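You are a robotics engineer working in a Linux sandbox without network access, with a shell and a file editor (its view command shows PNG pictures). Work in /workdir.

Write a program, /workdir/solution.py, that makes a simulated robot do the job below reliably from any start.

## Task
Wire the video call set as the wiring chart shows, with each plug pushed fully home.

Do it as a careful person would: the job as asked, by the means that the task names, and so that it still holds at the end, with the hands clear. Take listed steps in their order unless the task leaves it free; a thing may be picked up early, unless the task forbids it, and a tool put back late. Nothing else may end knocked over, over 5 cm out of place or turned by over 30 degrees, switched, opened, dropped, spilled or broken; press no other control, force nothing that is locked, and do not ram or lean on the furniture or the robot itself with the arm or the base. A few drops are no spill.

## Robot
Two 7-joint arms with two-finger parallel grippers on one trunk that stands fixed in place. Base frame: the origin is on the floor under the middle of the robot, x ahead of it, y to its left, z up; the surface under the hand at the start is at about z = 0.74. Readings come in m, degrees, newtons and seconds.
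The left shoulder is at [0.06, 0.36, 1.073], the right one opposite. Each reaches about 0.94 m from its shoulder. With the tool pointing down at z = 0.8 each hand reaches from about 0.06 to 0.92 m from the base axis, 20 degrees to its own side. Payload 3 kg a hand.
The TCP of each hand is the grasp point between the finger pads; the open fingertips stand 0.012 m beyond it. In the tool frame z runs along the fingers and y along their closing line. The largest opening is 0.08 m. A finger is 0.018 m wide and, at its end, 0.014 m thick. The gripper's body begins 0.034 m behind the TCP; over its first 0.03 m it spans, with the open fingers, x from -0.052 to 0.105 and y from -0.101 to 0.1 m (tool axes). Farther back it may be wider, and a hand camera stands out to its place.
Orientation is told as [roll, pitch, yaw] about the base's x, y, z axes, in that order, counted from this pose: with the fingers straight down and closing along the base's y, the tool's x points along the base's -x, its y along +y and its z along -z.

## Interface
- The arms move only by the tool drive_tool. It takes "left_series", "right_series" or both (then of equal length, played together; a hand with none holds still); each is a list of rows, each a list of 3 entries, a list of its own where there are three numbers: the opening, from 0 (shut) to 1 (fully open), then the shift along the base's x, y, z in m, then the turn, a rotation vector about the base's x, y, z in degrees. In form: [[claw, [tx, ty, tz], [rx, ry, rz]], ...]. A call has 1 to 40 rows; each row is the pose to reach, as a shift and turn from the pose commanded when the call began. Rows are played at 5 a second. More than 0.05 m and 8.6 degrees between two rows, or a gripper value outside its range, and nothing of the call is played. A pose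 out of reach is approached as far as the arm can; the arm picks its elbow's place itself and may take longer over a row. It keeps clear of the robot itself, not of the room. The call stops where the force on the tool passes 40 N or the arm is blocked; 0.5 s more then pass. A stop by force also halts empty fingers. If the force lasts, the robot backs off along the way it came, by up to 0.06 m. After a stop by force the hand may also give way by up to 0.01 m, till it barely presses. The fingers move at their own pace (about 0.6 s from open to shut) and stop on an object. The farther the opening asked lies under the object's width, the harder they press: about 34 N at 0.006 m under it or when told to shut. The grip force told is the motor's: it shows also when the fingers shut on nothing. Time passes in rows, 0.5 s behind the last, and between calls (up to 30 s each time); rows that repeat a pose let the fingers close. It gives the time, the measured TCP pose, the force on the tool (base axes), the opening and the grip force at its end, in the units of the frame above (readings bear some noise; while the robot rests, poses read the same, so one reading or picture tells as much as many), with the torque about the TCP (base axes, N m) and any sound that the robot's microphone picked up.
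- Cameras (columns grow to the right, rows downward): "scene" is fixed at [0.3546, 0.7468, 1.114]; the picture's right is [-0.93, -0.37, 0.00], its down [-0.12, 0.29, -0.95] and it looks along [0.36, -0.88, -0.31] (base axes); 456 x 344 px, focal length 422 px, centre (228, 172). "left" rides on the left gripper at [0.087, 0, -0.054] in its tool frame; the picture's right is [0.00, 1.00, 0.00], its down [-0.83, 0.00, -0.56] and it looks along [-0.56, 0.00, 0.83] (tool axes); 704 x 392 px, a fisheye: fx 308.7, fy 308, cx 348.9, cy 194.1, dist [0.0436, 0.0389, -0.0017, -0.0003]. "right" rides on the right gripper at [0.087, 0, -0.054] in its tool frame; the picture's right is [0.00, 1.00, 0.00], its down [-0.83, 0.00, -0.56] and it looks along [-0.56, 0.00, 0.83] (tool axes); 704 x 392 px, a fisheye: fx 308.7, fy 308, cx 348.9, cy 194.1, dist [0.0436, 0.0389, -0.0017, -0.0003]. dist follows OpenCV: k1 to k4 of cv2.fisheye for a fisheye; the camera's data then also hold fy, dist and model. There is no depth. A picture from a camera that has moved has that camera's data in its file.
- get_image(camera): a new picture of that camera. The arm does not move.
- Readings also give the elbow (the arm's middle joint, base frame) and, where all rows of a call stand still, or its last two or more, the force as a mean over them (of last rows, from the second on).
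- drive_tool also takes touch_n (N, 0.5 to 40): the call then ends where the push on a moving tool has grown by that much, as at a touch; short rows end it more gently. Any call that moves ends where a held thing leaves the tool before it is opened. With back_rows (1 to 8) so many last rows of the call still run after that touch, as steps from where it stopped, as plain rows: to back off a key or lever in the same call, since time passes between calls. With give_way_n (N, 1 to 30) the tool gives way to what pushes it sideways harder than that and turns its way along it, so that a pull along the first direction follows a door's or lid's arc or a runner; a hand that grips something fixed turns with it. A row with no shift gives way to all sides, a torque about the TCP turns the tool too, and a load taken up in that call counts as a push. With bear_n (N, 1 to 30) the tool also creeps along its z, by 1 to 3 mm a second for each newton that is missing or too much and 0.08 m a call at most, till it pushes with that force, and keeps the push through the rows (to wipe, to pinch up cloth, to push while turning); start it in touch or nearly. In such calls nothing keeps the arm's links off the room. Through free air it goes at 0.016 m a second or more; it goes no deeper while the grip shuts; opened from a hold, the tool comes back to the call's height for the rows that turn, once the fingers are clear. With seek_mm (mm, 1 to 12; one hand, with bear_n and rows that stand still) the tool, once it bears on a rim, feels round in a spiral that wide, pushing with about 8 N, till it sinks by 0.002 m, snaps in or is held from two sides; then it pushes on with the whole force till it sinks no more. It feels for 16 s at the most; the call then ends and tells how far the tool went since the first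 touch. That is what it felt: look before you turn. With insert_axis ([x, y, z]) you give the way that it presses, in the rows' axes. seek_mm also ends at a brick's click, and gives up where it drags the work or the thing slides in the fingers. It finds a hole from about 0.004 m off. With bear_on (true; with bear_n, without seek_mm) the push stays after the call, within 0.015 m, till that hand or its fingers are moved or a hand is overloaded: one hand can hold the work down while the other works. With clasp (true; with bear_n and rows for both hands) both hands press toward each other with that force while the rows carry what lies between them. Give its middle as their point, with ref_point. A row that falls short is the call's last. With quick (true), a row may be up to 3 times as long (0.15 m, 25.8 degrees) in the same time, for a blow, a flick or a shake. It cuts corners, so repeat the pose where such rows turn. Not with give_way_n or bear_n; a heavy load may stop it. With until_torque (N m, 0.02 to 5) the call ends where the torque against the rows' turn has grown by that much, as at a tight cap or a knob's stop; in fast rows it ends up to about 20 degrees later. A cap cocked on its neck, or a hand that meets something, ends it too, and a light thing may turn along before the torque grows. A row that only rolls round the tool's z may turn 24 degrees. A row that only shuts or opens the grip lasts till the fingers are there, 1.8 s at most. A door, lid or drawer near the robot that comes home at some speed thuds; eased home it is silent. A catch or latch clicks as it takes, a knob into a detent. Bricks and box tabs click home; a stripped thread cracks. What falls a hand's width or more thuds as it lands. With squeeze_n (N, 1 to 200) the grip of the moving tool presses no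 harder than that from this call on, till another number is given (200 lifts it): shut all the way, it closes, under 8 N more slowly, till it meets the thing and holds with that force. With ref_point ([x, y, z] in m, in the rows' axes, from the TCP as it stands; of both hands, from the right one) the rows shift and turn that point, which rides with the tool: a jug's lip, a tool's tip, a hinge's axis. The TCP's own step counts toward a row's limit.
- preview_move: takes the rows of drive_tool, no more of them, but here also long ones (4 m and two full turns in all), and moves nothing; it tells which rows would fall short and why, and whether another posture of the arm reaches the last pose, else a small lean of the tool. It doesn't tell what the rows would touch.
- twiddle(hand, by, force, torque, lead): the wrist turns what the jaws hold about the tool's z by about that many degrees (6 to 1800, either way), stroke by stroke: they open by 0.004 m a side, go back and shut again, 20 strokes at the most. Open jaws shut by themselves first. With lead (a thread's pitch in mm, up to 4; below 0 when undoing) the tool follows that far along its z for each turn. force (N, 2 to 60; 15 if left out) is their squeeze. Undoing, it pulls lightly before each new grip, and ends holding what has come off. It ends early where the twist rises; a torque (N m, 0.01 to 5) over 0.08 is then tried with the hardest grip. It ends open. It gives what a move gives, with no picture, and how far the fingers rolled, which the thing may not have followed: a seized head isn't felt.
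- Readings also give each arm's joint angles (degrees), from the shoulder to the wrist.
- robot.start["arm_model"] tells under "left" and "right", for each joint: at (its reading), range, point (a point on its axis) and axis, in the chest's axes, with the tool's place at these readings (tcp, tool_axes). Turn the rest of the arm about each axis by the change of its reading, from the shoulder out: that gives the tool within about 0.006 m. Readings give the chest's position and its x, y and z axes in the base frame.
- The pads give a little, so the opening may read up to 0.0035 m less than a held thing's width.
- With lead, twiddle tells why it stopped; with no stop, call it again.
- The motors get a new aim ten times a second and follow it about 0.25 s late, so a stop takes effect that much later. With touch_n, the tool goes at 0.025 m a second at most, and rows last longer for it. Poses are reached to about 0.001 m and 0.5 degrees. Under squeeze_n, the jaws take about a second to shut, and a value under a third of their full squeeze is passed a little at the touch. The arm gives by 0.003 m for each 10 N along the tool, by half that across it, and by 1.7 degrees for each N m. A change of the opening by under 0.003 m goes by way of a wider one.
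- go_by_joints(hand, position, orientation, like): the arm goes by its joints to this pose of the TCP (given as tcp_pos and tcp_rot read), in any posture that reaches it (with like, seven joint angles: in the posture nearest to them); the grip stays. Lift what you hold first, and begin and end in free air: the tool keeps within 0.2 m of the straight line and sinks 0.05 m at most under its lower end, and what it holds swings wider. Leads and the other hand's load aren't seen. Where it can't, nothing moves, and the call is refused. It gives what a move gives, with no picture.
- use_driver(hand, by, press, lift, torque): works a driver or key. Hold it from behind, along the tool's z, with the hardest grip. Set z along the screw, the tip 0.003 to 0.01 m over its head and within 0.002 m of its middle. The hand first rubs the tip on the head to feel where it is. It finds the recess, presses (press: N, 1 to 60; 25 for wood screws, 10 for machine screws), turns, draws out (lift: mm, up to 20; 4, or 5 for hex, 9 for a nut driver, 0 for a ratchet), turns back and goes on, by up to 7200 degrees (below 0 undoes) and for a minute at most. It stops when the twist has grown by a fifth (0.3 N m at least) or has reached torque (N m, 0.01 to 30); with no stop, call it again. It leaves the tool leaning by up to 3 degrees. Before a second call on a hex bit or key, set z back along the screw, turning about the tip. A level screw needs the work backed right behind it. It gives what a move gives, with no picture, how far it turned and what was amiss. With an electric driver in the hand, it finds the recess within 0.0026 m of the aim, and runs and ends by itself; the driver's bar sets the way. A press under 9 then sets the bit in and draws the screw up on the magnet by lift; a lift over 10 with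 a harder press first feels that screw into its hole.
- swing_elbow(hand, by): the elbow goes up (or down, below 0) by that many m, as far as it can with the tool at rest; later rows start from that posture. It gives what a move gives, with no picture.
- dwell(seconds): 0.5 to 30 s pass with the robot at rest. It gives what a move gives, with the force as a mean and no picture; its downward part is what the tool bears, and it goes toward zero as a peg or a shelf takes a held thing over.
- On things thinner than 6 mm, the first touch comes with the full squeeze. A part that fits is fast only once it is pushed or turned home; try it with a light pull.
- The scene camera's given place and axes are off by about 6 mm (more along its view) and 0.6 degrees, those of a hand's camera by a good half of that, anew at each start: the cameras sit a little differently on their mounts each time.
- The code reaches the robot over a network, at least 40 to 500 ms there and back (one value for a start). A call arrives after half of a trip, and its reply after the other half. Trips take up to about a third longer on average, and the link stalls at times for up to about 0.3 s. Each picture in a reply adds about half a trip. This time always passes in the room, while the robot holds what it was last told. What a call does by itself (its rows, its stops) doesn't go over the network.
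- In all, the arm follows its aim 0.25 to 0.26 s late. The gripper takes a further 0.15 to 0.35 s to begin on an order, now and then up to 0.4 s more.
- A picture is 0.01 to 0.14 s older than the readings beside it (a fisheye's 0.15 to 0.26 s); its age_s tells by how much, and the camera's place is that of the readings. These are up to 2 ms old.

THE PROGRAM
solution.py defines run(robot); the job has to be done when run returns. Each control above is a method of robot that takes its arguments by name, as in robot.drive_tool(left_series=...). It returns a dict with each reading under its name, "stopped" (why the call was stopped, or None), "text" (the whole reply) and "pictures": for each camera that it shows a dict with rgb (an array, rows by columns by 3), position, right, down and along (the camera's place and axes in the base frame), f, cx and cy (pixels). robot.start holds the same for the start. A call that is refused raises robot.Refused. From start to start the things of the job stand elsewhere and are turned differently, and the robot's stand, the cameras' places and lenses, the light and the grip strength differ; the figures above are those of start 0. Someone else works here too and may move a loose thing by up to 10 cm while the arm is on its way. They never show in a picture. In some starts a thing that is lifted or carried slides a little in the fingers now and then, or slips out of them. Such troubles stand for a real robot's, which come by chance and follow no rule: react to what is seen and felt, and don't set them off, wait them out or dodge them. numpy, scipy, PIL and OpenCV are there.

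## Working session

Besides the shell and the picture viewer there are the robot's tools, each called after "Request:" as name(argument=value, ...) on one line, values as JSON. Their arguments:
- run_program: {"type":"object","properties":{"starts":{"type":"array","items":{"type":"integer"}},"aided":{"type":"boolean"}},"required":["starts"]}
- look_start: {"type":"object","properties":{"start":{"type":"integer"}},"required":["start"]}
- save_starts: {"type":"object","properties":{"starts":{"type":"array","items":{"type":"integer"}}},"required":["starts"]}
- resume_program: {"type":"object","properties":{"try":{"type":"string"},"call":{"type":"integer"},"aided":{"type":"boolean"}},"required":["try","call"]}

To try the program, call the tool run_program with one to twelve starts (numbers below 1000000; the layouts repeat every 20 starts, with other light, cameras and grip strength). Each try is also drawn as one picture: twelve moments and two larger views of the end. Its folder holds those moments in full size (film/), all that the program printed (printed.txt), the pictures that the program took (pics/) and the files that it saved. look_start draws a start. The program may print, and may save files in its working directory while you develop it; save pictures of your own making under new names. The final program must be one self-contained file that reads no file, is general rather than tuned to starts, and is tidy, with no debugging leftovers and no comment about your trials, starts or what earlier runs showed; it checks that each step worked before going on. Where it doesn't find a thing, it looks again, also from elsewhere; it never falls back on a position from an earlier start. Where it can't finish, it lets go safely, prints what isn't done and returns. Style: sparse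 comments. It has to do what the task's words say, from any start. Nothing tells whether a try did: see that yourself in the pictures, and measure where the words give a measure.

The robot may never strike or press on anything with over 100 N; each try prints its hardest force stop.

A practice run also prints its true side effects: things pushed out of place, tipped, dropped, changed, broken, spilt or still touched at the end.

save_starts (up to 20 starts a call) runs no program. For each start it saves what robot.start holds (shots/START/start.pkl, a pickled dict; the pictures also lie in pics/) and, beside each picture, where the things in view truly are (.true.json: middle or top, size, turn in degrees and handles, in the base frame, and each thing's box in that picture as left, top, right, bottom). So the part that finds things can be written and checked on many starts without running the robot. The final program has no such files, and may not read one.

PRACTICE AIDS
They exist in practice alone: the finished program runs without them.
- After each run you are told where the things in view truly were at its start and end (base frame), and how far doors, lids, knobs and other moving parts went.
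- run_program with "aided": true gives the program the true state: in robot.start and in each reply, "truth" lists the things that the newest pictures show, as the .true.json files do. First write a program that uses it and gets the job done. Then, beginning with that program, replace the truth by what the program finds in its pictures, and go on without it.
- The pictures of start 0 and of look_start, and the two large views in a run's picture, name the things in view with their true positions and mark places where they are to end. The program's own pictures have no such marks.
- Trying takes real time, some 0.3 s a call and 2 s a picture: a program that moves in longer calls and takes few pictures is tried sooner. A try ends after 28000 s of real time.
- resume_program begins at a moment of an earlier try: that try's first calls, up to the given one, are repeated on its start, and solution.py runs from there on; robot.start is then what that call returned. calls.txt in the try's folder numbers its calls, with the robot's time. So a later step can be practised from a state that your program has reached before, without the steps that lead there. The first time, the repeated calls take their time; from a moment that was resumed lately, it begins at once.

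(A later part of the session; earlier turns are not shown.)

```bash
cd /workdir && ls && wc -l src/*.py && cat build.sh
```

```text
__pycache__
_p.py
anch.pkl
anch.py
brief.sh
build.sh
comb.py
comb2.py
cr.py
e1.py
e10.py
e11.py
e12.py
e13.py
e14.py
e2.py
e3.py
e4.py
e5.py
e6.py
e7.py
e8.py
e9.py
ed.py
ev.py
fits.py
gr.py
head0.py
head1.py
inhand.pkl
init.py
l1.py
l2.py
l3.py
last.py
lib0.py
mock.py
mont.py
off.py
origins.json
pics
resume_head.py
runs
seg.py
shots
sol.py
sol_v1.py
sol_v2.py
sol_v3.py
sol_v4.py
sol_v5.py
solution.py
src
src_v1
src_v2
src_v5
start0
story.py
surv.py
t1.py
t2.py
t3.py
t4.py
t5.py
t6.py
tally.py
v
  362 src/a_base.py
  157 src/b_calib.py
  261 src/c_sight.py
  100 src/d_grasp.py
   85 src/dev.py
  428 src/e_job.py
 1393 total
#!/bin/bash
# build.sh [dev|final] [runfile]
cd /workdir
if [ "$1" = final ]; then cat src/[a-z]_*.py > solution.py; else cat src/[a-z]_*.py src/dev.py $2 > solution.py; fi
cat src/[a-z]_*.py > sol.py
python3 -m py_compile solution.py && wc -l solution.py
```

```bash
cd /workdir && cat src/a_base.py src/b_calib.py
```

```text
"""Wire the video call set as its wiring chart shows.

Work is done in the bench frame: origin on the table under the hub's middle socket,
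x into the devices, y to the left, z up. Angles of a hand are (yaw, roll, pitch) in degrees.
"""
from collections import Counter, namedtuple
from contextlib import suppress
from functools import cached_property, lru_cache
from itertools import product

import cv2
import numpy as np
from scipy import ndimage
from scipy.optimize import least_squares, minimize
from scipy.spatial.transform import Rotation

# Lead: its socket on the hub, its socket on the other device.
CHART = {
    "black": ("hub VIDEO", "monitor VIDEO"),
    "green": ("hub SOUND", "speakerphone IN"),
    "red": ("hub USB 2", "camera USB"),
    "yellow": ("hub NET", "router NET 1"),
    "white": ("hub DC", "power DC"),
}
COLOURS = list(CHART)
WIRED = {name for pair in CHART.values() for name in pair}

Socket = namedtuple("Socket", "y width height round shade")
SOCKETS = {
    "monitor VIDEO": Socket(0.357, 0.0150, 0.0055, False, 0.15),
    "speakerphone IN": Socket(0.239, 0.0044, 0.0044, True, 0.45),
    "speakerphone OUT": Socket(0.195, 0.0044, 0.0044, True, 0.45),
    "hub VIDEO": Socket(0.110, 0.0150, 0.0055, False, 1.0),
    "hub MIC": Socket(0.072, 0.0044, 0.0044, True, 1.0),
    "hub SOUND": Socket(0.036, 0.0044, 0.0044, True, 1.0),
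    "hub USB 1": Socket(0.0, 0.0130, 0.0055, False, 1.0),
    "hub USB 2": Socket(-0.036, 0.0130, 0.0055, False, 1.0),
    "hub NET": Socket(-0.072, 0.0127, 0.0090, False, 1.0),
    "hub DC": Socket(-0.108, 0.0064, 0.0064, True, 1.0),
    "camera USB": Socket(-0.193, 0.0130, 0.0055, False, 0.15),
    "router NET 1": Socket(-0.277, 0.0127, 0.0090, False, 0.3),
    "router NET 2": Socket(-0.319, 0.0127, 0.0090, False, 0.3),
    "power DC": Socket(-0.403, 0.0064, 0.0064, True, 0.9),
}
SOCKET_Z = 0.026
TABLE_Z = 0.74

# Solids behind the front faces as (least x, least y, greatest y, height).
OBSTACLES = np.array([
    (0.0, -0.433, 0.422, 0.052),      # cases
    (0.022, -0.220, -0.166, 0.125),   # conference camera's head
    (0.052, 0.245, 0.470, 0.240),     # screen
    (0.060, -0.335, -0.260, 0.175),   # aerials
    (0.110, -0.400, 0.400, 0.320),    # chart
])

Shape = namedtuple("Shape", "width height round tip tip_width")
SHAPES = {
    "black": Shape(0.021, 0.012, False, 0.009, 0.014),
    "green": Shape(0.012, 0.012, True, 0.014, 0.0035),
    "red": Shape(0.017, 0.012, False, 0.009, 0.012),
    "yellow": Shape(0.015, 0.013, False, 0.013, 0.0117),
    "white": Shape(0.013, 0.013, True, 0.010, 0.0055),
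}
BODY, BOOT, CABLE = 0.032, 0.012, 0.0046
LEAD = 0.526  # between the middles of a lead's plugs

OPENING = 0.08
UPRIGHT = (0.0, 0.0, 0.0)
TOOL_DOWN = np.diag([-1.0, 1.0, -1.0])
CAMERA_PLACE = np.array([0.087, 0.0, -0.054])
CAMERA_AXES = np.array([[0, 1, 0], [-0.8268, 0, -0.5625], [-0.5625, 0, 0.8268]])


class Setback(Exception):
    """A step did not work and has to be planned anew."""


def turn(angles):
    return Rotation.from_euler("ZXY", angles, degrees=True).as_matrix()


def angles_of(matrix, near_yaw=0.0):
    angles = Rotation.from_matrix(matrix).as_euler("ZXY", degrees=True)
    angles[0] = near_yaw + wrap(angles[0] - near_yaw)
    return angles


def wrap(degrees):
    return (degrees + 180) % 360 - 180


def heading(yaw):
    return np.array([np.cos(np.radians(yaw)), np.sin(np.radians(yaw)), 0.0])


def yaw_of(way):
    return np.degrees(np.arctan2(way[1], way[0]))


def at_height(point, z):
    return np.array([point[0], point[1], z])


def lattice(*axes):
    return np.stack(np.meshgrid(*axes, indexing="ij"), -1)


def span(half, step):
    count = int(round(half / step))
    return np.arange(-count, count + 1) * step


def clearance(place, angles, opening):
    """The gap between a hand in this pose and the devices."""
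    parts = [lattice([-0.009, 0.009], [-opening / 2 - thick, opening / 2 + thick], [z])
             for thick, z in ((0.014, -0.012), (0.026, 0.022), (0.032, 0.034))]
    parts += [lattice([-0.018, 0.018], span(0.1, 0.005), [0.034]),
              lattice([-0.03, 0.03], span(0.1, 0.025), [0.07]),
              lattice([0.052], span(0.04, 0.02), [0.042, 0.082]),
              lattice([-0.115, -0.09, -0.06], [-0.03, 0.03], [0.046, 0.09]),
              lattice([-0.05, 0.0, 0.05], span(0.05, 0.025), [0.12, 0.2, 0.28])]
    x, y, z = (place + np.concatenate([part.reshape(-1, 3) for part in parts]) @ turn(angles).T).T[..., None]
    front, right, left, top = OBSTACLES.T
    return np.max([front - x, right - y, y - left, z - top], axis=0).min()


class Bench:
    """Where the devices, their sockets and the table's edges are."""

    def __init__(self):
        self.origin = np.array([0.0, 0.0, TABLE_Z])
        self.yaw = 0.0
        self.sockets = {name: np.array([0.0, s.y, SOCKET_Z]) for name, s in SOCKETS.items()}
        self.front, self.left, self.right = -np.inf, np.inf, -np.inf

    @property
    def axes(self):
        return turn([self.yaw, 0, 0])

    def holds(self, points, margin):
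        x, y = points[..., 0], points[..., 1]
        return (x > self.front + margin) & (y < self.left - margin) & (y > self.right + margin)


class View:
    """A hand camera's picture with the tool's pose at that time."""

    def __init__(self, hand, picture):
        self.hand, self.bench = hand, hand.bench
        self.rgb = picture["rgb"].astype(np.float32)
        self.focal = np.array([picture["f"], picture["fy"]])
        self.centre = np.array([picture["cx"], picture["cy"]])
        self.bend = np.r_[np.asarray(picture["dist"])[::-1], 1.0]
        self.tool = hand.base_pose()
        self.place()

    def place(self):
        bench, mount = self.bench, self.hand.mount
        self.tcp = (self.tool[0] - bench.origin) @ bench.axes
        self.turn = bench.axes.T @ self.tool[1]
        axes = CAMERA_AXES @ (self.turn @ TOOL_DOWN).T
        self.eye = self.tcp + self.turn @ TOOL_DOWN @ CAMERA_PLACE + mount[:3] @ axes
        self.axes = Rotation.from_rotvec(mount[3:]).as_matrix() @ axes

    def project(self, points):
        local = (np.asarray(points) - self.eye) @ self.axes.T
        radius = np.hypot(local[..., 0], local[..., 1]) + 1e-12
        angle = np.arctan2(radius, local[..., 2])
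        scale = angle * np.polyval(self.bend, angle ** 2) / radius
        return self.centre + self.focal * local[..., :2] * scale[..., None]

    def on_table(self, pixels):
        flat = (np.asarray(pixels, float) - self.centre) / self.focal
        bent = angle = np.linalg.norm(flat, axis=-1, keepdims=True) + 1e-12
        for _ in range(10):
            angle = bent / np.polyval(self.bend, angle ** 2)
        rays = np.concatenate([flat * np.sin(angle) / bent, np.cos(angle)], -1) @ self.axes
        return self.eye - rays * self.eye[2] / np.minimum(rays[..., 2:], -1e-3)

    @cached_property
    def scores(self):
        return colour_scores(self)

    def sample(self, points):
        pixels = self.project(points).astype(np.float32)
        return cv2.remap(self.rgb, pixels, None, cv2.INTER_CUBIC).clip(0, 255)

    def shows(self, points, margin=0.002):
        """Which points lie in the picture and are not behind the hand's own fingers."""
        pixels = self.project(points)
        size = np.array(self.rgb.shape[1::-1])
        seen = ((pixels > 4) & (pixels < size - 5)).all(-1)
        seen &= np.linalg.norm(pixels - self.centre, axis=-1) < 0.49 * size[0]
        tool = self.turn @ TOOL_DOWN
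        eye = (self.eye - self.tcp) @ tool
        rays = (np.asarray(points) - self.eye) @ tool
        for x in (0.0095, 0.003, -0.003, -0.0095):
            share = (x - eye[0]) / np.minimum(rays[..., 0], -1e-6)
            out = abs(eye[1] + share * rays[..., 1]) - self.tool[2] / 2
            z = eye[2] + share * rays[..., 2]
            thick = np.interp(z, [-0.022, -0.005], [0.027, 0.015]) + margin
            finger = (out > -margin) & (out < thick) & (z < 0.012 + margin)
            seen &= (share > 1) | ~(finger | (z < -0.03))
        return seen


class Hand:
    """One arm, moved in the bench frame."""

    def __init__(self, rig, name, side):
        self.rig, self.bench, self.name, self.side = rig, rig.bench, name, side
        self.shoulder = np.add(rig.reply["chest position"], rig.reply["arm_model"][name]["point"][0])
        self.mount = np.zeros(6)
        self.easy_posture = self.read("joint angles").tolist()
        self.opening = OPENING
        self.yaw = 0.0
        self.aim = self.base_pose()[:2]

    def read(self, what):
        return np.array(self.rig.reply[f"{self.name}_{what}"], float)

    def base_pose(self):
        matrix = Rotation.from_euler("xyz", self.read("tcp_rot"), degrees=True).as_matrix()
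        return self.read("tcp_pos"), matrix, self.gap

    @property
    def gap(self):
        return float(self.read("finger_gap"))

    @property
    def place(self):
        return (self.read("tcp_pos") - self.bench.origin) @ self.bench.axes

    @property
    def angles(self):
        return angles_of(self.bench.axes.T @ self.base_pose()[1], self.yaw)

    def path(self, waypoints, step, twist=7.5):
        """Base-frame poses, one a row, from the commanded pose through the waypoints."""
        axes = self.bench.axes
        last = np.r_[(self.aim[0] - self.bench.origin) @ axes, angles_of(axes.T @ self.aim[1], self.yaw)]
        poses = []
        for place, angles in waypoints:
            change = np.r_[place, angles] - last
            count = max(np.linalg.norm(change[:3]) / step, abs(change[3:]).sum() / twist, 1)
            for share in np.linspace(0, 1, int(np.ceil(count)) + 1)[1:]:
                pose = last + share * change
                poses.append((self.bench.origin + axes @ pose[:3], axes @ turn(pose[3:]), pose[3]))
            last = last + change
        return poses

    def rows(self, poses):
        claw = float(np.clip(self.opening / OPENING, 0, 1))
        rows, last = [], np.zeros(3)
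        for place, matrix, _ in poses:
            short = Rotation.from_matrix(matrix @ self.aim[1].T).as_rotvec(degrees=True)
            last = short if np.linalg.norm(short - last) < 180 else short * (1 - 360 / np.linalg.norm(short))
            rows.append([claw, (place - self.aim[0]).tolist(), last.tolist()])
        return rows

    def follow(self, poses, interrupted):
        """Keep track of the commanded pose after a call; tell whether its end was reached."""
        place, matrix, _ = self.base_pose()
        misses = [np.linalg.norm(place - p) + 0.1 * np.linalg.norm(matrix - m) for p, m, _ in poses]
        self.yaw = poses[int(np.argmin(misses))][2]
        goal, goal_matrix, _ = poses[-1]
        share = 1.0 if interrupted or misses[-1] > 0.006 else 0.4
        error = Rotation.from_matrix(matrix @ goal_matrix.T).as_rotvec()
        self.aim = (goal + share * (place - goal), Rotation.from_rotvec(share * error).as_matrix() @ goal_matrix)
        return misses[-1] < 0.012

    def reaches(self, *waypoints):
        rows = self.rows(self.path(waypoints, 0.2, 45))
        return "short" not in self.rig.robot.preview_move(**{self.name + "_series": rows})["text"]

    def move(self, *waypoints, **options):
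        return self.rig.drive({self: waypoints}, **options)

    def route(self, place, angles, height):
        """Waypoints up, across and down, as far back from the devices as the hand needs."""
        start, tilt = self.place, self.angles
        first, last = (at_height(point, max(point[2], height)) for point in (start, place))
        for back in (0.0, -0.07, -0.11, -0.16):
            ends = [np.r_[min(point[0], back), point[1:], turned] for point, turned in ((first, tilt), (last, angles))]
            if all(clearance(pose[:3], pose[3:], OPENING) > 0.015 for pose in np.linspace(*ends, 25)):
                break
        points = [np.r_[start, tilt], np.r_[first, tilt], *ends, np.r_[last, angles], np.r_[place, angles]]
        kept = [new for old, new in zip(points, points[1:]) if not np.allclose(old, new)] or points[-1:]
        return [(pose[:3], pose[3:]) for pose in kept for _ in range(2)][:-1]

    def travel(self, place, angles, height=0.09, **options):
        if not self.move(*self.route(place, angles, height), **options):
            raise Setback(self.rig.reply["stopped"] or f"the {self.name} hand fell short")

    @property
    def flipped(self):
        return abs(self.read("joint angles")[[0, 4]]).max() > 100

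    def unwind(self):
        self.travel([-0.3, self.side * 0.3, 0.32], UPRIGHT)
        with suppress(self.rig.robot.Refused):
            self.rig.note(self.rig.robot.go_by_joints(hand=self.name, position=self.read("tcp_pos").tolist(),
                                                      orientation=[0, 0, 0], like=self.easy_posture))
        self.aim = self.base_pose()[:2]

    def raise_elbow(self):
        for _ in range(3):
            if abs(self.read("joint angles")[2]) > 20:
                self.rig.note(self.rig.robot.swing_elbow(hand=self.name, by=0.2))

    def settle(self, place, angles, within=0.0006):
        for _ in range(3):
            if abs(self.place - place).max() < within:
                break
            self.move((place, angles))

    def grip(self, opening):
        self.opening = opening
        self.rig.play({self: [(*self.aim, self.yaw)] * 3})

    def press(self):
        """Feel the held plug into the socket ahead and push till it goes no farther."""
        way = self.bench.axes[:, 0].tolist()
        self.rig.play({self: [(*self.aim, self.yaw)] * 11}, insert_axis=way, bear_n=18, seek_mm=4)

    def look(self):
        return View(self, self.rig.robot.get_image(camera=self.name)["pictures"][self.name])


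class Rig:
    """The robot's two hands and its latest readings."""

    def __init__(self, robot):
        self.robot, self.reply = robot, robot.start
        self.bench = Bench()
        self.heard = Counter()
        self.left, self.right = self.hands = Hand(self, "left", 1), Hand(self, "right", -1)

    def other(self, hand):
        return self.right if hand is self.left else self.left

    def note(self, reply):
        self.reply = reply
        for sound in ("snap", "pop"):
            self.heard[sound] += str(reply.get("heard", "")).count(sound)

    def play(self, paths, **options):
        series = {hand.name + "_series": hand.rows(poses) for hand, poses in paths.items()}
        self.note(self.robot.drive_tool(**series, **options))
        stopped = bool(self.reply["stopped"])
        reached = [hand.follow(poses, stopped or "bear_n" in options) for hand, poses in paths.items()]
        return all(reached) and not stopped

    def drive(self, waypoints, step=0.04, **options):
        """Move hands through their waypoints; tell whether they got to the end."""
        paths = {hand: hand.path(points, step) for hand, points in waypoints.items()}
        count = max(map(len, paths.values())) + 1
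        paths = {hand: poses + poses[-1:] * (count - len(poses)) for hand, poses in paths.items()}
        size = int(np.ceil(count / np.ceil(count / 22)))
        return all(self.play({hand: poses[i:i + size] for hand, poses in paths.items()}, **options)
                   for i in range(0, count, size))


def router_foot(view):
    """The middle of the blue router's lower front edge, if it is in view."""
    red, green, blue = np.moveaxis(cv2.GaussianBlur(view.rgb, (0, 0), 1), -1, 0)
    labels, count = ndimage.label((blue > 1.15 * red + 4) & (blue > 1.2 * green + 2))
    sizes = np.bincount(labels.ravel())[1:]
    for label in np.argsort(-sizes)[:min(count, 4)]:
        points = view.on_table(np.argwhere(labels == label + 1)[:, ::-1])
        near = np.percentile(points[:, 0], 1)
        edge = points[points[:, 0] < near + 0.015, 1]
        if sizes[label] > 300 and 0.4 < near < 1.0 and 0.06 < np.ptp(edge) < 0.13:
            return np.array([near, (edge.min() + edge.max()) / 2, 0.0])
    return None


def socket_pattern(socket, points):
    y, z = points[..., 1], points[..., 2]
    outside = np.maximum(abs(y) - socket.width / 2, abs(z) - socket.height / 2)
    if socket.round:
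        outside = np.hypot(y, z) - socket.width / 2
    shade = np.interp(outside, [-0.0001, 0.0001, 0.0006, 0.0008], [0.1, 0.5, 0.5, socket.shade])
    return shade.astype(np.float32)


def face_patch(half_y, half_z, step):
    return lattice([0.0], span(half_y, step), span(half_z, step))[0]


def align_with_hub(view, bench):
    """Shift and turn the bench frame onto the hub's row of sockets."""
    strip = face_patch(0.125, 0.008, 0.001)
    pattern = np.min([socket_pattern(s, strip - [0, s.y, 0])
                      for name, s in SOCKETS.items() if name.startswith("hub")], axis=0)
    pattern = cv2.GaussianBlur(pattern, (0, 0), 1.0)
    patch = face_patch(0.19, 0.028, 0.001)
    best = (0.6, None, None)
    for yaw in span(10, 2):
        for depth in np.arange(-0.13, 0.04, 0.003):
            points = patch @ turn([yaw, 0, 0]).T + [depth, 0, SOCKET_Z]
            scores = cv2.matchTemplate(view.sample(points).mean(2), pattern, cv2.TM_CCOEFF_NORMED)
            i, j = np.unravel_index(scores.argmax(), scores.shape)
            if scores[i, j] > best[0]:
                best = (scores[i, j], yaw, points[i + len(pattern) // 2, j + pattern.shape[1] // 2])
    if best[1] is None:
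        return False
    bench.origin = bench.origin + bench.axes @ (best[2] - [0, 0, SOCKET_Z])
    bench.yaw += best[1]
    return True


def socket_pixel(view, name, place, reach):
    """Where the socket shows in the view, searched within reach of its supposed place."""
    sight = place - view.eye
    distance = np.linalg.norm(sight)
    if distance > 0.3 or sight[0] < 0.55 * distance or not view.shows(place, 0.005):
        return None
    socket, step = SOCKETS[name], 0.0002
    half = np.array([socket.width, socket.height]) / 2 + 0.003
    pattern = cv2.GaussianBlur(socket_pattern(socket, face_patch(*half, step)), (0, 0), 2)
    image = view.sample(place + face_patch(*(half + reach), step)).mean(2)
    scores = cv2.matchTemplate(image, pattern, cv2.TM_CCOEFF_NORMED)
    peak = np.array(np.unravel_index(scores.argmax(), scores.shape))
    shift = (peak - (np.array(scores.shape) - 1) / 2) * step
    if scores.max() < 0.65 or abs(shift).max() > reach - 2 * step:
        return None
    return view.project(place + np.r_[0.0, shift])


def adjust(rig, views, reach):
    """Fit both camera mounts, the bench frame and each device's place to the sockets seen."""
    bench = rig.bench
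    devices = sorted({name.split()[0] for name in SOCKETS} - {"hub"})
    sightings = []
    for view in views:
        view.place()
        found = {name: socket_pixel(view, name, place, reach) for name, place in bench.sockets.items()}
        found = {name: pixel for name, pixel in found.items() if pixel is not None}
        if found:
            sightings.append((view, found))

    def misfit(x):
        rig.left.mount, rig.right.mount = x[:6].copy(), x[6:12].copy()
        bench.origin, bench.yaw = x[12:15].copy(), np.degrees(x[15])
        shifts = dict(zip(devices, x[16:].reshape(-1, 2)), hub=(0, 0))
        for name, socket in SOCKETS.items():
            dx, dy = shifts[name.split()[0]]
            bench.sockets[name] = np.array([dx, socket.y + dy, SOCKET_Z])
        errors = []
        for view, found in sightings:
            view.place()
            errors.append((view.project([bench.sockets[n] for n in found]) - list(found.values())).ravel())
        return np.concatenate(errors + [x[:12] * 25, x[16:] * 300])

    start = np.r_[rig.left.mount, rig.right.mount, bench.origin, np.radians(bench.yaw), np.zeros(2 * len(devices))]
    fit = least_squares(misfit, start, loss="soft_l1", f_scale=0.4, x_scale=0.001, max_nfev=60)
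    error = np.median(abs(misfit(fit.x)))
    return error, Counter(name for _, found in sightings for name in found)


def find_devices(rig):
    views = [View(hand, rig.robot.start["pictures"][hand.name]) for hand in rig.hands[::-1]]
    for x, y in ((0.52, 0.25), (0.62, 0.35), (0.42, 0.35), (0.52, 0.45), (None, None)):
        for view in views:
            foot = router_foot(view)
            if foot is not None:
                middle = (SOCKETS["router NET 1"].y + SOCKETS["router NET 2"].y) / 2
                rig.bench.origin = rig.bench.origin + foot - [0, middle, 0]
                return
        if x is None:
            raise Setback("the devices were not found")
        rig.drive({hand: [([x, hand.side * y, 0.36], [0, 0, 0])] for hand in rig.hands})
        views = [hand.look() for hand in rig.hands[::-1]]


def rest_pose(hand):
    return [-0.2, hand.side * 0.45, 0.28], [0, 0, 0]


def calibrate(rig):
    """Find the sockets and, from several views of them, how the cameras sit on the hands."""
    find_devices(rig)
    views = []
    for hand in rig.hands:
        side = hand.side
        rig.drive({rig.other(hand): [rest_pose(rig.other(hand))],
                   hand: [([-0.19, side * 0.15, 0.2], [0, 0, -15])]})
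        for x, y in ((-0.14, 0.03), (-0.17, 0.08), (-0.17, -0.03)):
            hand.move(([x, side * y, 0.11], [0, 0, -32]))
            view = hand.look()
            if views or align_with_hub(view, rig.bench):
                views.append(view)
                break
        else:
            raise Setback("the hub's sockets were not found")
        poses = [([-0.11, -0.04 * side, 0.11], [28 * side, -15 * side, -27]),
                 ([-0.08, 0.03 * side, 0.17], [0, 0, -8]),
                 ([-0.07, 0.04 * side, 0.11], [0, 0, -42]),
                 ([-0.11, 0.08 * side, 0.11], [-35 * side, 15 * side, -27]),
                 ([-0.08, 0.24 * side, 0.10], [0, 0, -32]),
                 ([-0.08, 0.35 * side, 0.10], [0, 0, -32])]
        for pose in poses:
            hand.move(pose)
            views.append(hand.look())
    adjust(rig, views, 0.012)
    for shift in (0.03, -0.03, None):
        error, counts = adjust(rig, views, 0.004)
        missing = [name for pair in CHART.values() for name in pair if not counts[name]]
        if not missing and error < 0.8:
            return
        if shift is None:
            raise Setback("the sockets could not be measured")
        for name in missing:
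            hand = rig.left if SOCKETS[name].y > 0 else rig.right
            hand.move(([-0.07, SOCKETS[name].y + shift, 0.08], [0, 0, -32]))
            views.append(hand.look())
        adjust(rig, views, 0.012)
```

```bash
cd /workdir && cat src/c_sight.py src/d_grasp.py
```

```text
# Typical looks against the table's wood: logarithms of brightness, red/green and green/blue.
LOOKS = {
    "grey": [(-1.35, -0.10, -0.15), (-0.85, -0.04, -0.09), (-0.85, -0.22, -0.32), (-0.50, -0.18, -0.26),
             (-0.15, -0.21, -0.28), (0.20, -0.20, -0.26), (0.63, -0.22, -0.28)],
    "green": [(-0.13, -0.90, 0.19), (-0.65, -0.65, 0.25), (-0.15, -0.55, 0.10)],
    "red": [(-0.27, 0.75, -0.22), (-0.75, 0.75, -0.10), (-0.05, 0.50, -0.25)],
    "yellow": [(0.08, -0.03, 0.90), (-0.40, 0.05, 0.90), (0.30, -0.17, 0.45)],
    "table": [(0.0, 0.0, 0.0), (-0.45, 0.06, 0.08), (-0.08, -0.22, 0.04), (0.20, -0.06, -0.07)],
}
SHADING = np.array([[1 / 3, 1, 0], [1 / 3, -1, 1], [1 / 3, 0, -1]], np.float32)


def colour_scores(view):
    """For each pixel and lead, from -1 (surely something else) to 1 (surely that colour)."""
    looks = np.log(view.rgb + 5) @ SHADING
    height, width = looks.shape[:2]
    ground = view.on_table(lattice(np.arange(height), np.arange(width))[..., ::-1])
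    seen = view.shows(ground, 0.0005)
    table = seen & (ground[..., 0] < 0) & view.bench.holds(ground, 0.005)
    if table.sum() < 2000:
        raise Setback("too little of the table is in view")
    looks -= np.median(looks[table], axis=0)
    wood = (table & (abs(looks) < [0.7, 0.1, 0.1]).all(-1)).astype(np.float32)
    sums = cv2.blur(cv2.blur(np.dstack([looks * wood[..., None], wood]), (61, 61)), (61, 61))
    looks -= sums[..., :3] / (sums[..., 3:] + 0.02)
    distances = np.stack([np.min([np.linalg.norm((looks - np.float32(look)) * np.float32([0.55, 1, 1]), axis=-1)
                                  for look in samples], axis=0) for samples in LOOKS.values()], -1)
    ranked = np.sort(distances, -1)
    rival = np.where(distances == ranked[..., :1], ranked[..., 1:2], ranked[..., :1])
    scores = dict(zip(LOOKS, np.moveaxis(2.5 * (rival - distances) / (rival + distances), -1, 0)))
    scores["black"] = np.minimum(scores["grey"], 8 * (0.15 - looks[..., 0]) * seen)
    scores["white"] = np.minimum(scores["grey"], 8 * (0.25 + looks[..., 0]))
    return np.dstack([scores[colour] for colour in COLOURS]).clip(-1, 1)


class Plug:
    """A plug's pose: the middle of its body, with its own x toward the metal tip."""

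    def __init__(self, colour, place, axes, score=0.0, overhang=0.0):
        self.colour, self.shape = colour, SHAPES[colour]
        self.place, self.axes = np.asarray(place, float), axes
        self.score, self.overhang = score, overhang

    @property
    def yaw(self):
        return yaw_of(self.axes[:, 0])

    def point(self, local):
        return self.place + np.asarray(local) @ self.axes.T

    def moved(self, change):
        """This plug shifted along its own axes, then turned about them."""
        return Plug(self.colour, self.point(change[:3]), self.axes @ turn(change[3:]))

    def within(self, place, angles):
        """This plug's pose as told from a hand in the given pose."""
        return Plug(self.colour, (self.place - place) @ turn(angles), turn(angles).T @ self.axes)

    def carried(self, place, angles):
        return Plug(self.colour, place + turn(angles) @ self.place, turn(angles) @ self.axes)

    def outlines(self, view):
        return [hull(view.project(self.point(solid))) for solid in plug_solids(self.shape)]


@lru_cache
def plug_solids(shape):
    """Corners of the body and of the boot behind it, in the plug's own axes."""
    angle = np.radians(np.arange(11.25, 360, 22.5))
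    ring = np.stack([0 * angle, np.cos(angle), np.sin(angle)], -1)
    core = (ring if shape.round else np.sign(ring)) * (np.array([0, shape.width, shape.height]) / 2 - 0.0018)
    body = [core + ring * radius + [end * (BODY / 2 - inset), 0, 0]
            for end in (1, -1) for radius, inset in ((0.0019, 0.0012), (0.0007, 0.0))]
    boot = [ring * 0.004 - [BODY / 2, 0, 0], ring * 0.0028 - [BODY / 2 + BOOT, 0, 0]]
    return np.concatenate(body), np.concatenate(boot)


def hull(pixels):
    return cv2.convexHull(pixels.astype(np.float32))[:, 0]


def sum_within(row_sums, outline):
    sides = np.roll(outline, -1, 0) - outline
    points = outline[:, None] + sides[:, None] * np.linspace(1 / 32, 31 / 32, 16)[:, None]
    values = ndimage.map_coordinates(row_sums, [points[..., 1], points[..., 0] - 0.5], order=1, mode="nearest")
    return values.mean(1) @ sides[:, 1]


def fit_plug(guess, views, doubt):
    """Move the guess, by about as much as the doubt allows, till its outline fills the colour in all views."""
    index = COLOURS.index(guess.colour)
    evidence = []
    for view in views:
        own = view.scores[..., index]
        weight = np.where(view.scores.max(-1) > 0, 1.0, 1.3)
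        area = sum(map(cv2.contourArea, guess.outlines(view)))
        evidence.append((view, np.cumsum(own * weight, 1), area))

    def filled(plug, power):
        total = 0.0
        for view, sums, area in evidence:
            body, boot = plug.outlines(view)
            shared, both = cv2.intersectConvexConvex(body, boot)
            twice = sum_within(sums, hull(both)) if shared > 0 else 0.0
            total += (sum_within(sums, body) + sum_within(sums, boot) - twice) / area ** power
        return total

    best = minimize(lambda x: 0.25 * x @ x - filled(guess.moved(x * doubt), 0.5), np.zeros(6),
                    method="BFGS", options={"eps": 0.003, "maxiter": 30})
    plug = guess.moved(best.x * doubt)
    plug.score = filled(plug, 1) / len(views)
    return plug


def locate(guess, views):
    """Fit a plug found in the first view, at the height that the other views bear out."""
    ray = (views[0].eye - guess.place) / (views[0].eye[2] - guess.place[2])
    fits = []
    for rise in (0.0, 0.012, 0.024, 0.036, 0.052):
        start = Plug(guess.colour, guess.place + rise * ray, guess.axes)
        fits.append(fit_plug(start, views, [0.005, 0.005, 0.003, 10, 4, 5]))
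        if fits[-1].score > 0.8:
            break
    return max(fits, key=lambda plug: plug.score - 2 * plug.place[2])


def rolled(plug, gap, views):
    """The flat plug turned about its length so as to fit the gap between the pads and the views."""
    rolls = np.arange(-75, 91, 15)
    widths = plug.shape.width * np.cos(np.radians(rolls)) + plug.shape.height * abs(np.sin(np.radians(rolls)))
    fits = [fit_plug(Plug(plug.colour, plug.place, turn([plug.yaw, roll, 0])), views, [0.002, 0.002, 0.002, 3, 4, 3])
            for roll in rolls[(abs(widths - gap - 0.0007) < 0.002) & (rolls != 0)]]
    return max(fits, key=lambda fit: fit.score, default=None)


class TableMap:
    """What lies where on the table, seen from straight above."""

    step = 0.0015

    def __init__(self, views, level=0.005):
        self.views, self.bench = views, views[0].bench
        bench, step = self.bench, self.step
        self.points = lattice(np.arange(bench.front, 0.02, step), np.arange(bench.right, bench.left, step),
                              [level])[:, :, 0]
        self.colours = np.zeros(self.points.shape[:2] + (len(COLOURS),), np.float32)
        nearest = np.full(self.points.shape[:2], np.inf)
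        for view in views:
            distance = np.linalg.norm(self.points - view.eye, axis=-1)
            better = view.shows(self.points) & (distance < np.minimum(nearest, 2.6 * view.eye[2]))
            pixels = view.project(self.points).astype(np.float32)
            self.colours[better] = cv2.remap(view.scores, pixels, None, cv2.INTER_LINEAR)[better] / 2 + 0.5
            nearest[better] = distance[better]
        self.colours[self.points[..., 0] > -0.005] *= [0, 1, 1, 1, 0]
        self.colours[~bench.holds(self.points, 0.003)] = 0

    def read(self, layer, points):
        cells = (np.asarray(points)[..., :2] - self.points[0, 0, :2]) / self.step
        return ndimage.map_coordinates(layer, np.moveaxis(cells, -1, 0), order=0, mode="nearest")

    def images_of(self, point):
        """Where a point above the table may appear on this map."""
        rise = point[2] - self.points[0, 0, 2]
        return [point + (point - view.eye) * rise / (view.eye[2] - point[2]) for view in self.views]

    def layer(self, colour):
        return self.colours[..., COLOURS.index(colour)]

    def plugs(self, colour):
        """The likeliest plugs of a lead, best first."""
        shape, layer = SHAPES[colour], np.ascontiguousarray(self.layer(colour))
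        patch = lattice(span(0.026, self.step), span(0.026, self.step), [0.0])[:, :, 0]
        yaws, scores = np.arange(0, 180, 7.5), []
        for yaw in yaws:
            along, across, _ = np.moveaxis(abs(patch @ turn([yaw, 0, 0])), -1, 0)
            outside = np.maximum(along - BODY / 2, across - shape.width / 2)
            body, rim = outside < 0, (outside > 0.003) & (outside < 0.007) & (across > 0.005)
            scores.append(cv2.filter2D(layer, -1, body / body.sum() - 0.6 * rim / rim.sum()))
        best, found = np.max(scores, 0), []
        while len(found) < 4 and best.max() > 0.5:
            i, j = np.unravel_index(best.argmax(), best.shape)
            yaw = yaws[np.argmax([score[i, j] for score in scores])]
            place = at_height(self.points[i, j], shape.height / 2)
            ways = [Plug(colour, place, turn([yaw + flip, 0, 0]), best[i, j]) for flip in (0, 180)]
            found.append(max(ways, key=self.tail_share))
            best[np.linalg.norm(self.points - place, axis=-1) < 0.03] = 0
        return found

    def tail_share(self, plug):
        """How much of the stretch behind the plug shows its boot and cable."""
        back, spread = np.moveaxis(lattice(np.arange(0.003, 0.036, 0.001), span(0.4, 0.04)), -1, 0)
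        fan = np.stack([-BODY / 2 - back, spread * (back + 0.003), 0 * back], -1)
        return self.read(self.layer(plug.colour), plug.point(fan)).max(1).mean()

    def heights(self, colour, plugged):
        """Roughly how high the other leads, and all that rises to a socket, stand."""
        heights = np.zeros(self.points.shape[:2])
        for other in COLOURS:
            there = self.layer(other) > 0.6
            if other != colour:
                thick = ndimage.binary_dilation(ndimage.distance_transform_edt(there) > 3.4, iterations=4)
                heights = np.max([heights, CABLE * there, 0.013 * thick], axis=0)
            for name in plugged.intersection(CHART[other]):
                rising = there & (np.hypot(self.points[..., 0], self.points[..., 1] - SOCKETS[name].y) < 0.12)
                heights[ndimage.binary_dilation(rising, iterations=4)] = 0.03
        return heights

    def cable(self, plug, length):
        """Places and yaws along the cable, from the plug's boot backward."""
        layer = np.maximum(self.layer(plug.colour), 0.3 * self.colours.max(-1))
        place, yaw = plug.point([-BODY / 2 - BOOT, 0, 0]), plug.yaw
        ahead = lattice(-np.arange(0.002, 0.018, 0.001), span(0.002, 0.001), [0.0])
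        trace = []
        for _ in range(int(length / 0.005)):
            share, yaw = max((self.read(layer, place + ahead @ turn([yaw + bend, 0, 0]).T).mean() - abs(bend) / 600,
                              yaw + bend) for bend in span(28, 4))
            if share < 0.25:
                break
            place = at_height(place - 0.005 * heading(yaw), CABLE / 2)
            trace.append((place, yaw))
        return trace

    def far_end(self, plug):
        """Where the lead's other plug must be, judged by where its cable goes out of sight."""
        pieces = ndimage.label((self.layer(plug.colour) > 0.55) & (self.points[..., 0] < -0.012))[0]
        there = (pieces > 0) & (np.bincount(pieces.ravel())[pieces] > 25)
        labels, count = ndimage.label(ndimage.binary_dilation(there, iterations=12))
        if not count:
            return None
        lead = labels == np.bincount(labels[there]).argmax()
        distance = np.where(lead, np.linalg.norm(self.points - plug.place, axis=-1), np.inf)
        reached, trace = distance == distance.min(), []
        while (front := ndimage.binary_dilation(reached, iterations=4, mask=lead) & ~reached).any():
            reached |= front
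            if (front & there).any():
                trace.append(self.points[front & there].mean(0))
        if len(trace) < 20:
            return None
        yaw = yaw_of(trace[-2] - trace[-6])
        end = Plug(plug.colour, trace[-2] + (BODY / 2 + BOOT) * heading(yaw), turn([yaw, 0, 0]))
        if not self.bench.holds(end.place, 0.0):
            course = [plug.place, *trace[4:-4:4], end.place]
            end.overhang = np.clip(LEAD - np.linalg.norm(np.diff(course, axis=0), axis=1).sum() + 0.02, 0.0, 0.2)
        return end


def measure_table(bench, views):
    """Find the table's front and side edges as the sharpest steps in brightness."""
    def edge(view, points, steps):
        profile = np.median(np.log(view.sample(points).mean(-1) + 20), axis=1)
        change = abs(ndimage.gaussian_filter1d(profile, 2, order=1))
        return steps[np.argmax(change * ndimage.minimum_filter1d(view.shows(points).mean(1) > 0.7, 9))]

    outward, backward = np.arange(0.46, 0.8, 0.002), -np.arange(0.2, 0.5, 0.002)
    bench.left, bench.right = [
        edge(view, lattice([-0.2, -0.17, -0.14, -0.11, -0.08], side * outward, [0.0])[:, :, 0].swapaxes(0, 1),
             side * outward) for view, side in zip(views, (1, -1))]
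    bench.front = min(edge(view, lattice(backward, view.eye[1] + span(0.2, 0.01), [0.0])[:, :, 0], backward)
                      for view in views)


Grasp = namedtuple("Grasp", "cost kind place angles width leeway")
HOLD_BACK = 0.003
PLAY = 0.009
COMB_Z = 0.0137


def seated(bench, colour, name, skew=0.0):
    return Plug(colour, bench.sockets[name] - BODY / 2 * heading(skew), turn([skew, 0, 0]))


def home_pose(socket):
    """The hand's pose with a plug home, leaning back as far as it must to clear the devices."""
    place = socket + [-BODY / 2 - HOLD_BACK, 0, 0.009]
    lean = next((lean for lean in (-12, -15, -18) if clearance(place, [0, 0, lean], 0.03) > 0.004), -21)
    return place, np.array([0.0, 0.0, lean])


def finger_depth(angles, opening):
    """How far under the TCP the fingers' lowest corner is."""
    reach = opening / 2 + 0.014
    return -(lattice([-0.009, 0.009], [-reach, reach], [-0.012]) @ turn(angles)[2]).min()


def is_square(gap, width, flat):
    return (-0.0019 if flat else -0.0032) < gap - width < 0.0005


def plan_grasps(plug, table, heights, lean):
    """Ways to take hold of a plug. Only the kind "inserting" is fit to push it into a socket."""
    shape = plug.shape
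    deepest = max(plug.place[2] - shape.height / 2 - 0.0015, 0.0)
    highest = deepest + (shape.height / 2 - 0.0005 if shape.round else shape.height - 0.0045)
    holds = []
    for back in (HOLD_BACK, 0.007, -0.002) if plug.score else ():
        place = plug.point([-back, 0, 0])
        extra = 40 * abs(back - HOLD_BACK)
        if lean is not None and back > 0:
            limit = min(highest, deepest + 0.0068)
            holds += [(extra, "inserting", place, yaw, lean, shape.width, deepest, limit)
                      for yaw in (plug.yaw - 360, plug.yaw, plug.yaw + 360) if abs(yaw) < 255]
        holds += [(2 + extra, "body", place, wrap(plug.yaw + flip), 0, shape.width, deepest, highest)
                  for flip in (0, 180)]
    for count, (place, yaw) in enumerate(table.cable(plug, 0.17)[2:]):
        holds += [(3.5 + 0.06 * count, "cable", place, wrap(yaw + flip), 0, CABLE, 0.0, 0.0021) for flip in (0, 180)]

    grasps = []
    for cost, kind, place, yaw, pitch, width, lowest, limit in holds:
        axes, reach = turn([yaw, 0, 0]), (width + PLAY) / 2 + 0.014
        spine = place + lattice(span(0.011, 0.001), [0.0], [0.0]) @ axes.T
        if (abs(yaw) > 135 and not pitch) or table.read(table.layer(plug.colour), spine).mean() < 0.8:
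            continue
        soles = [lattice(span(0.009 + margin, 0.001), np.arange(width / 2 + 0.001, reach + margin, 0.001), [0.0])
                 for margin in (0.0025, 0.008)]
        under, around = [np.array([table.read(heights, place + sole * [1, side, 1] @ axes.T).ravel()
                                   for side in (1, -1)]) for sole in soles]
        floor = max(np.percentile(under, 93, axis=1).max() - 0.001, lowest)
        for roll, rise in product((0, 2, -2, 4, -4, 5, -5, 6, -6, 8, -8), (0.0, 0.001, 0.002, 0.003)):
            angles = np.array([yaw, roll, pitch], float)
            z = floor + rise + 0.0008 + finger_depth(angles, width + PLAY)
            tips = z - 0.012 * turn(angles)[2, 2]
            tcp = at_height(place - axes[:, 1] * (z - place[2]) * np.tan(np.radians(roll)), z)
            if tips <= limit and clearance(tcp, angles, width + PLAY) > 0.002:
                awkward = 150 * (tips - lowest) + abs(roll) / 20 + 500 * around.mean() + max(abs(yaw) - 100, 0) / 120
                grasps.append(Grasp(cost + awkward, kind, tcp, angles, width, limit - tips + 0.0015))
                break
    return grasps


def free_spot(plug, grip, goal, table, heights, anchors):
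    """Where to bring the grip so that the plug, trailing behind it, lands in a clear place near the goal."""
    clutter = ndimage.gaussian_filter(heights, 0.018 / table.step)
    spots = table.points[::5, ::5, :2].reshape(-1, 2)
    spots = spots[table.bench.holds(spots, 0.06) & (spots[:, 0] < -0.11)]
    tow, moves, ways = (grip - plug.place)[:2], spots - grip[:2], plug.place[:2] - spots
    trail, distances = np.linalg.norm(tow) + plug.overhang, np.linalg.norm(ways, axis=1) + 1e-6
    landings = spots + ways * (trail / distances)[:, None]
    cost = 10 * ((landings - goal[:2]) ** 2).sum(1) + 400 * table.read(clutter, landings) + (distances < trail + 0.04)
    cost += 100 * abs(landings[:, 0] - landings[:, 0].clip(table.bench.front + 0.06, -0.11))
    cost += 15 * (np.linalg.norm(moves, axis=1) * np.linalg.norm(tow) - moves @ tow)
    for anchor in anchors:
        cost += 200 * (np.linalg.norm(spots - anchor[:2] + [0.05, 0], axis=1) + trail - (LEAD - 0.07)).clip(0)
    return at_height(spots[cost.argmin()], 0.0)


def comb_stroke(socket, side, table, heights):
    """A fingertip's way from beside a seated plug out along its cable, then outward in an arc about it."""
    sole = lattice(span(0.014, 0.002), span(0.019, 0.002), [0.0])
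    starts = [np.array([-0.06, socket[1] - side * aside, COMB_Z]) for aside in np.arange(0.035, 0.09, 0.01)]
    start = min(starts, key=lambda spot: table.read(heights, spot + sole).max())
    boot = at_height(socket - [BODY + BOOT, 0, 0], COMB_Z)
    arc = [boot - radius * heading(-side * angle) for radius, angle in np.linspace((0.122, -12), (0.125, 68), 6)]
    return [start, *arc]


def curve(*controls):
    share = np.linspace(0, 1, 40)[:, None]
    return sum(weight * share ** i * (1 - share) ** (3 - i) * at_height(point, 0)
               for i, (weight, point) in enumerate(zip((1, 3, 3, 1), controls)))
```

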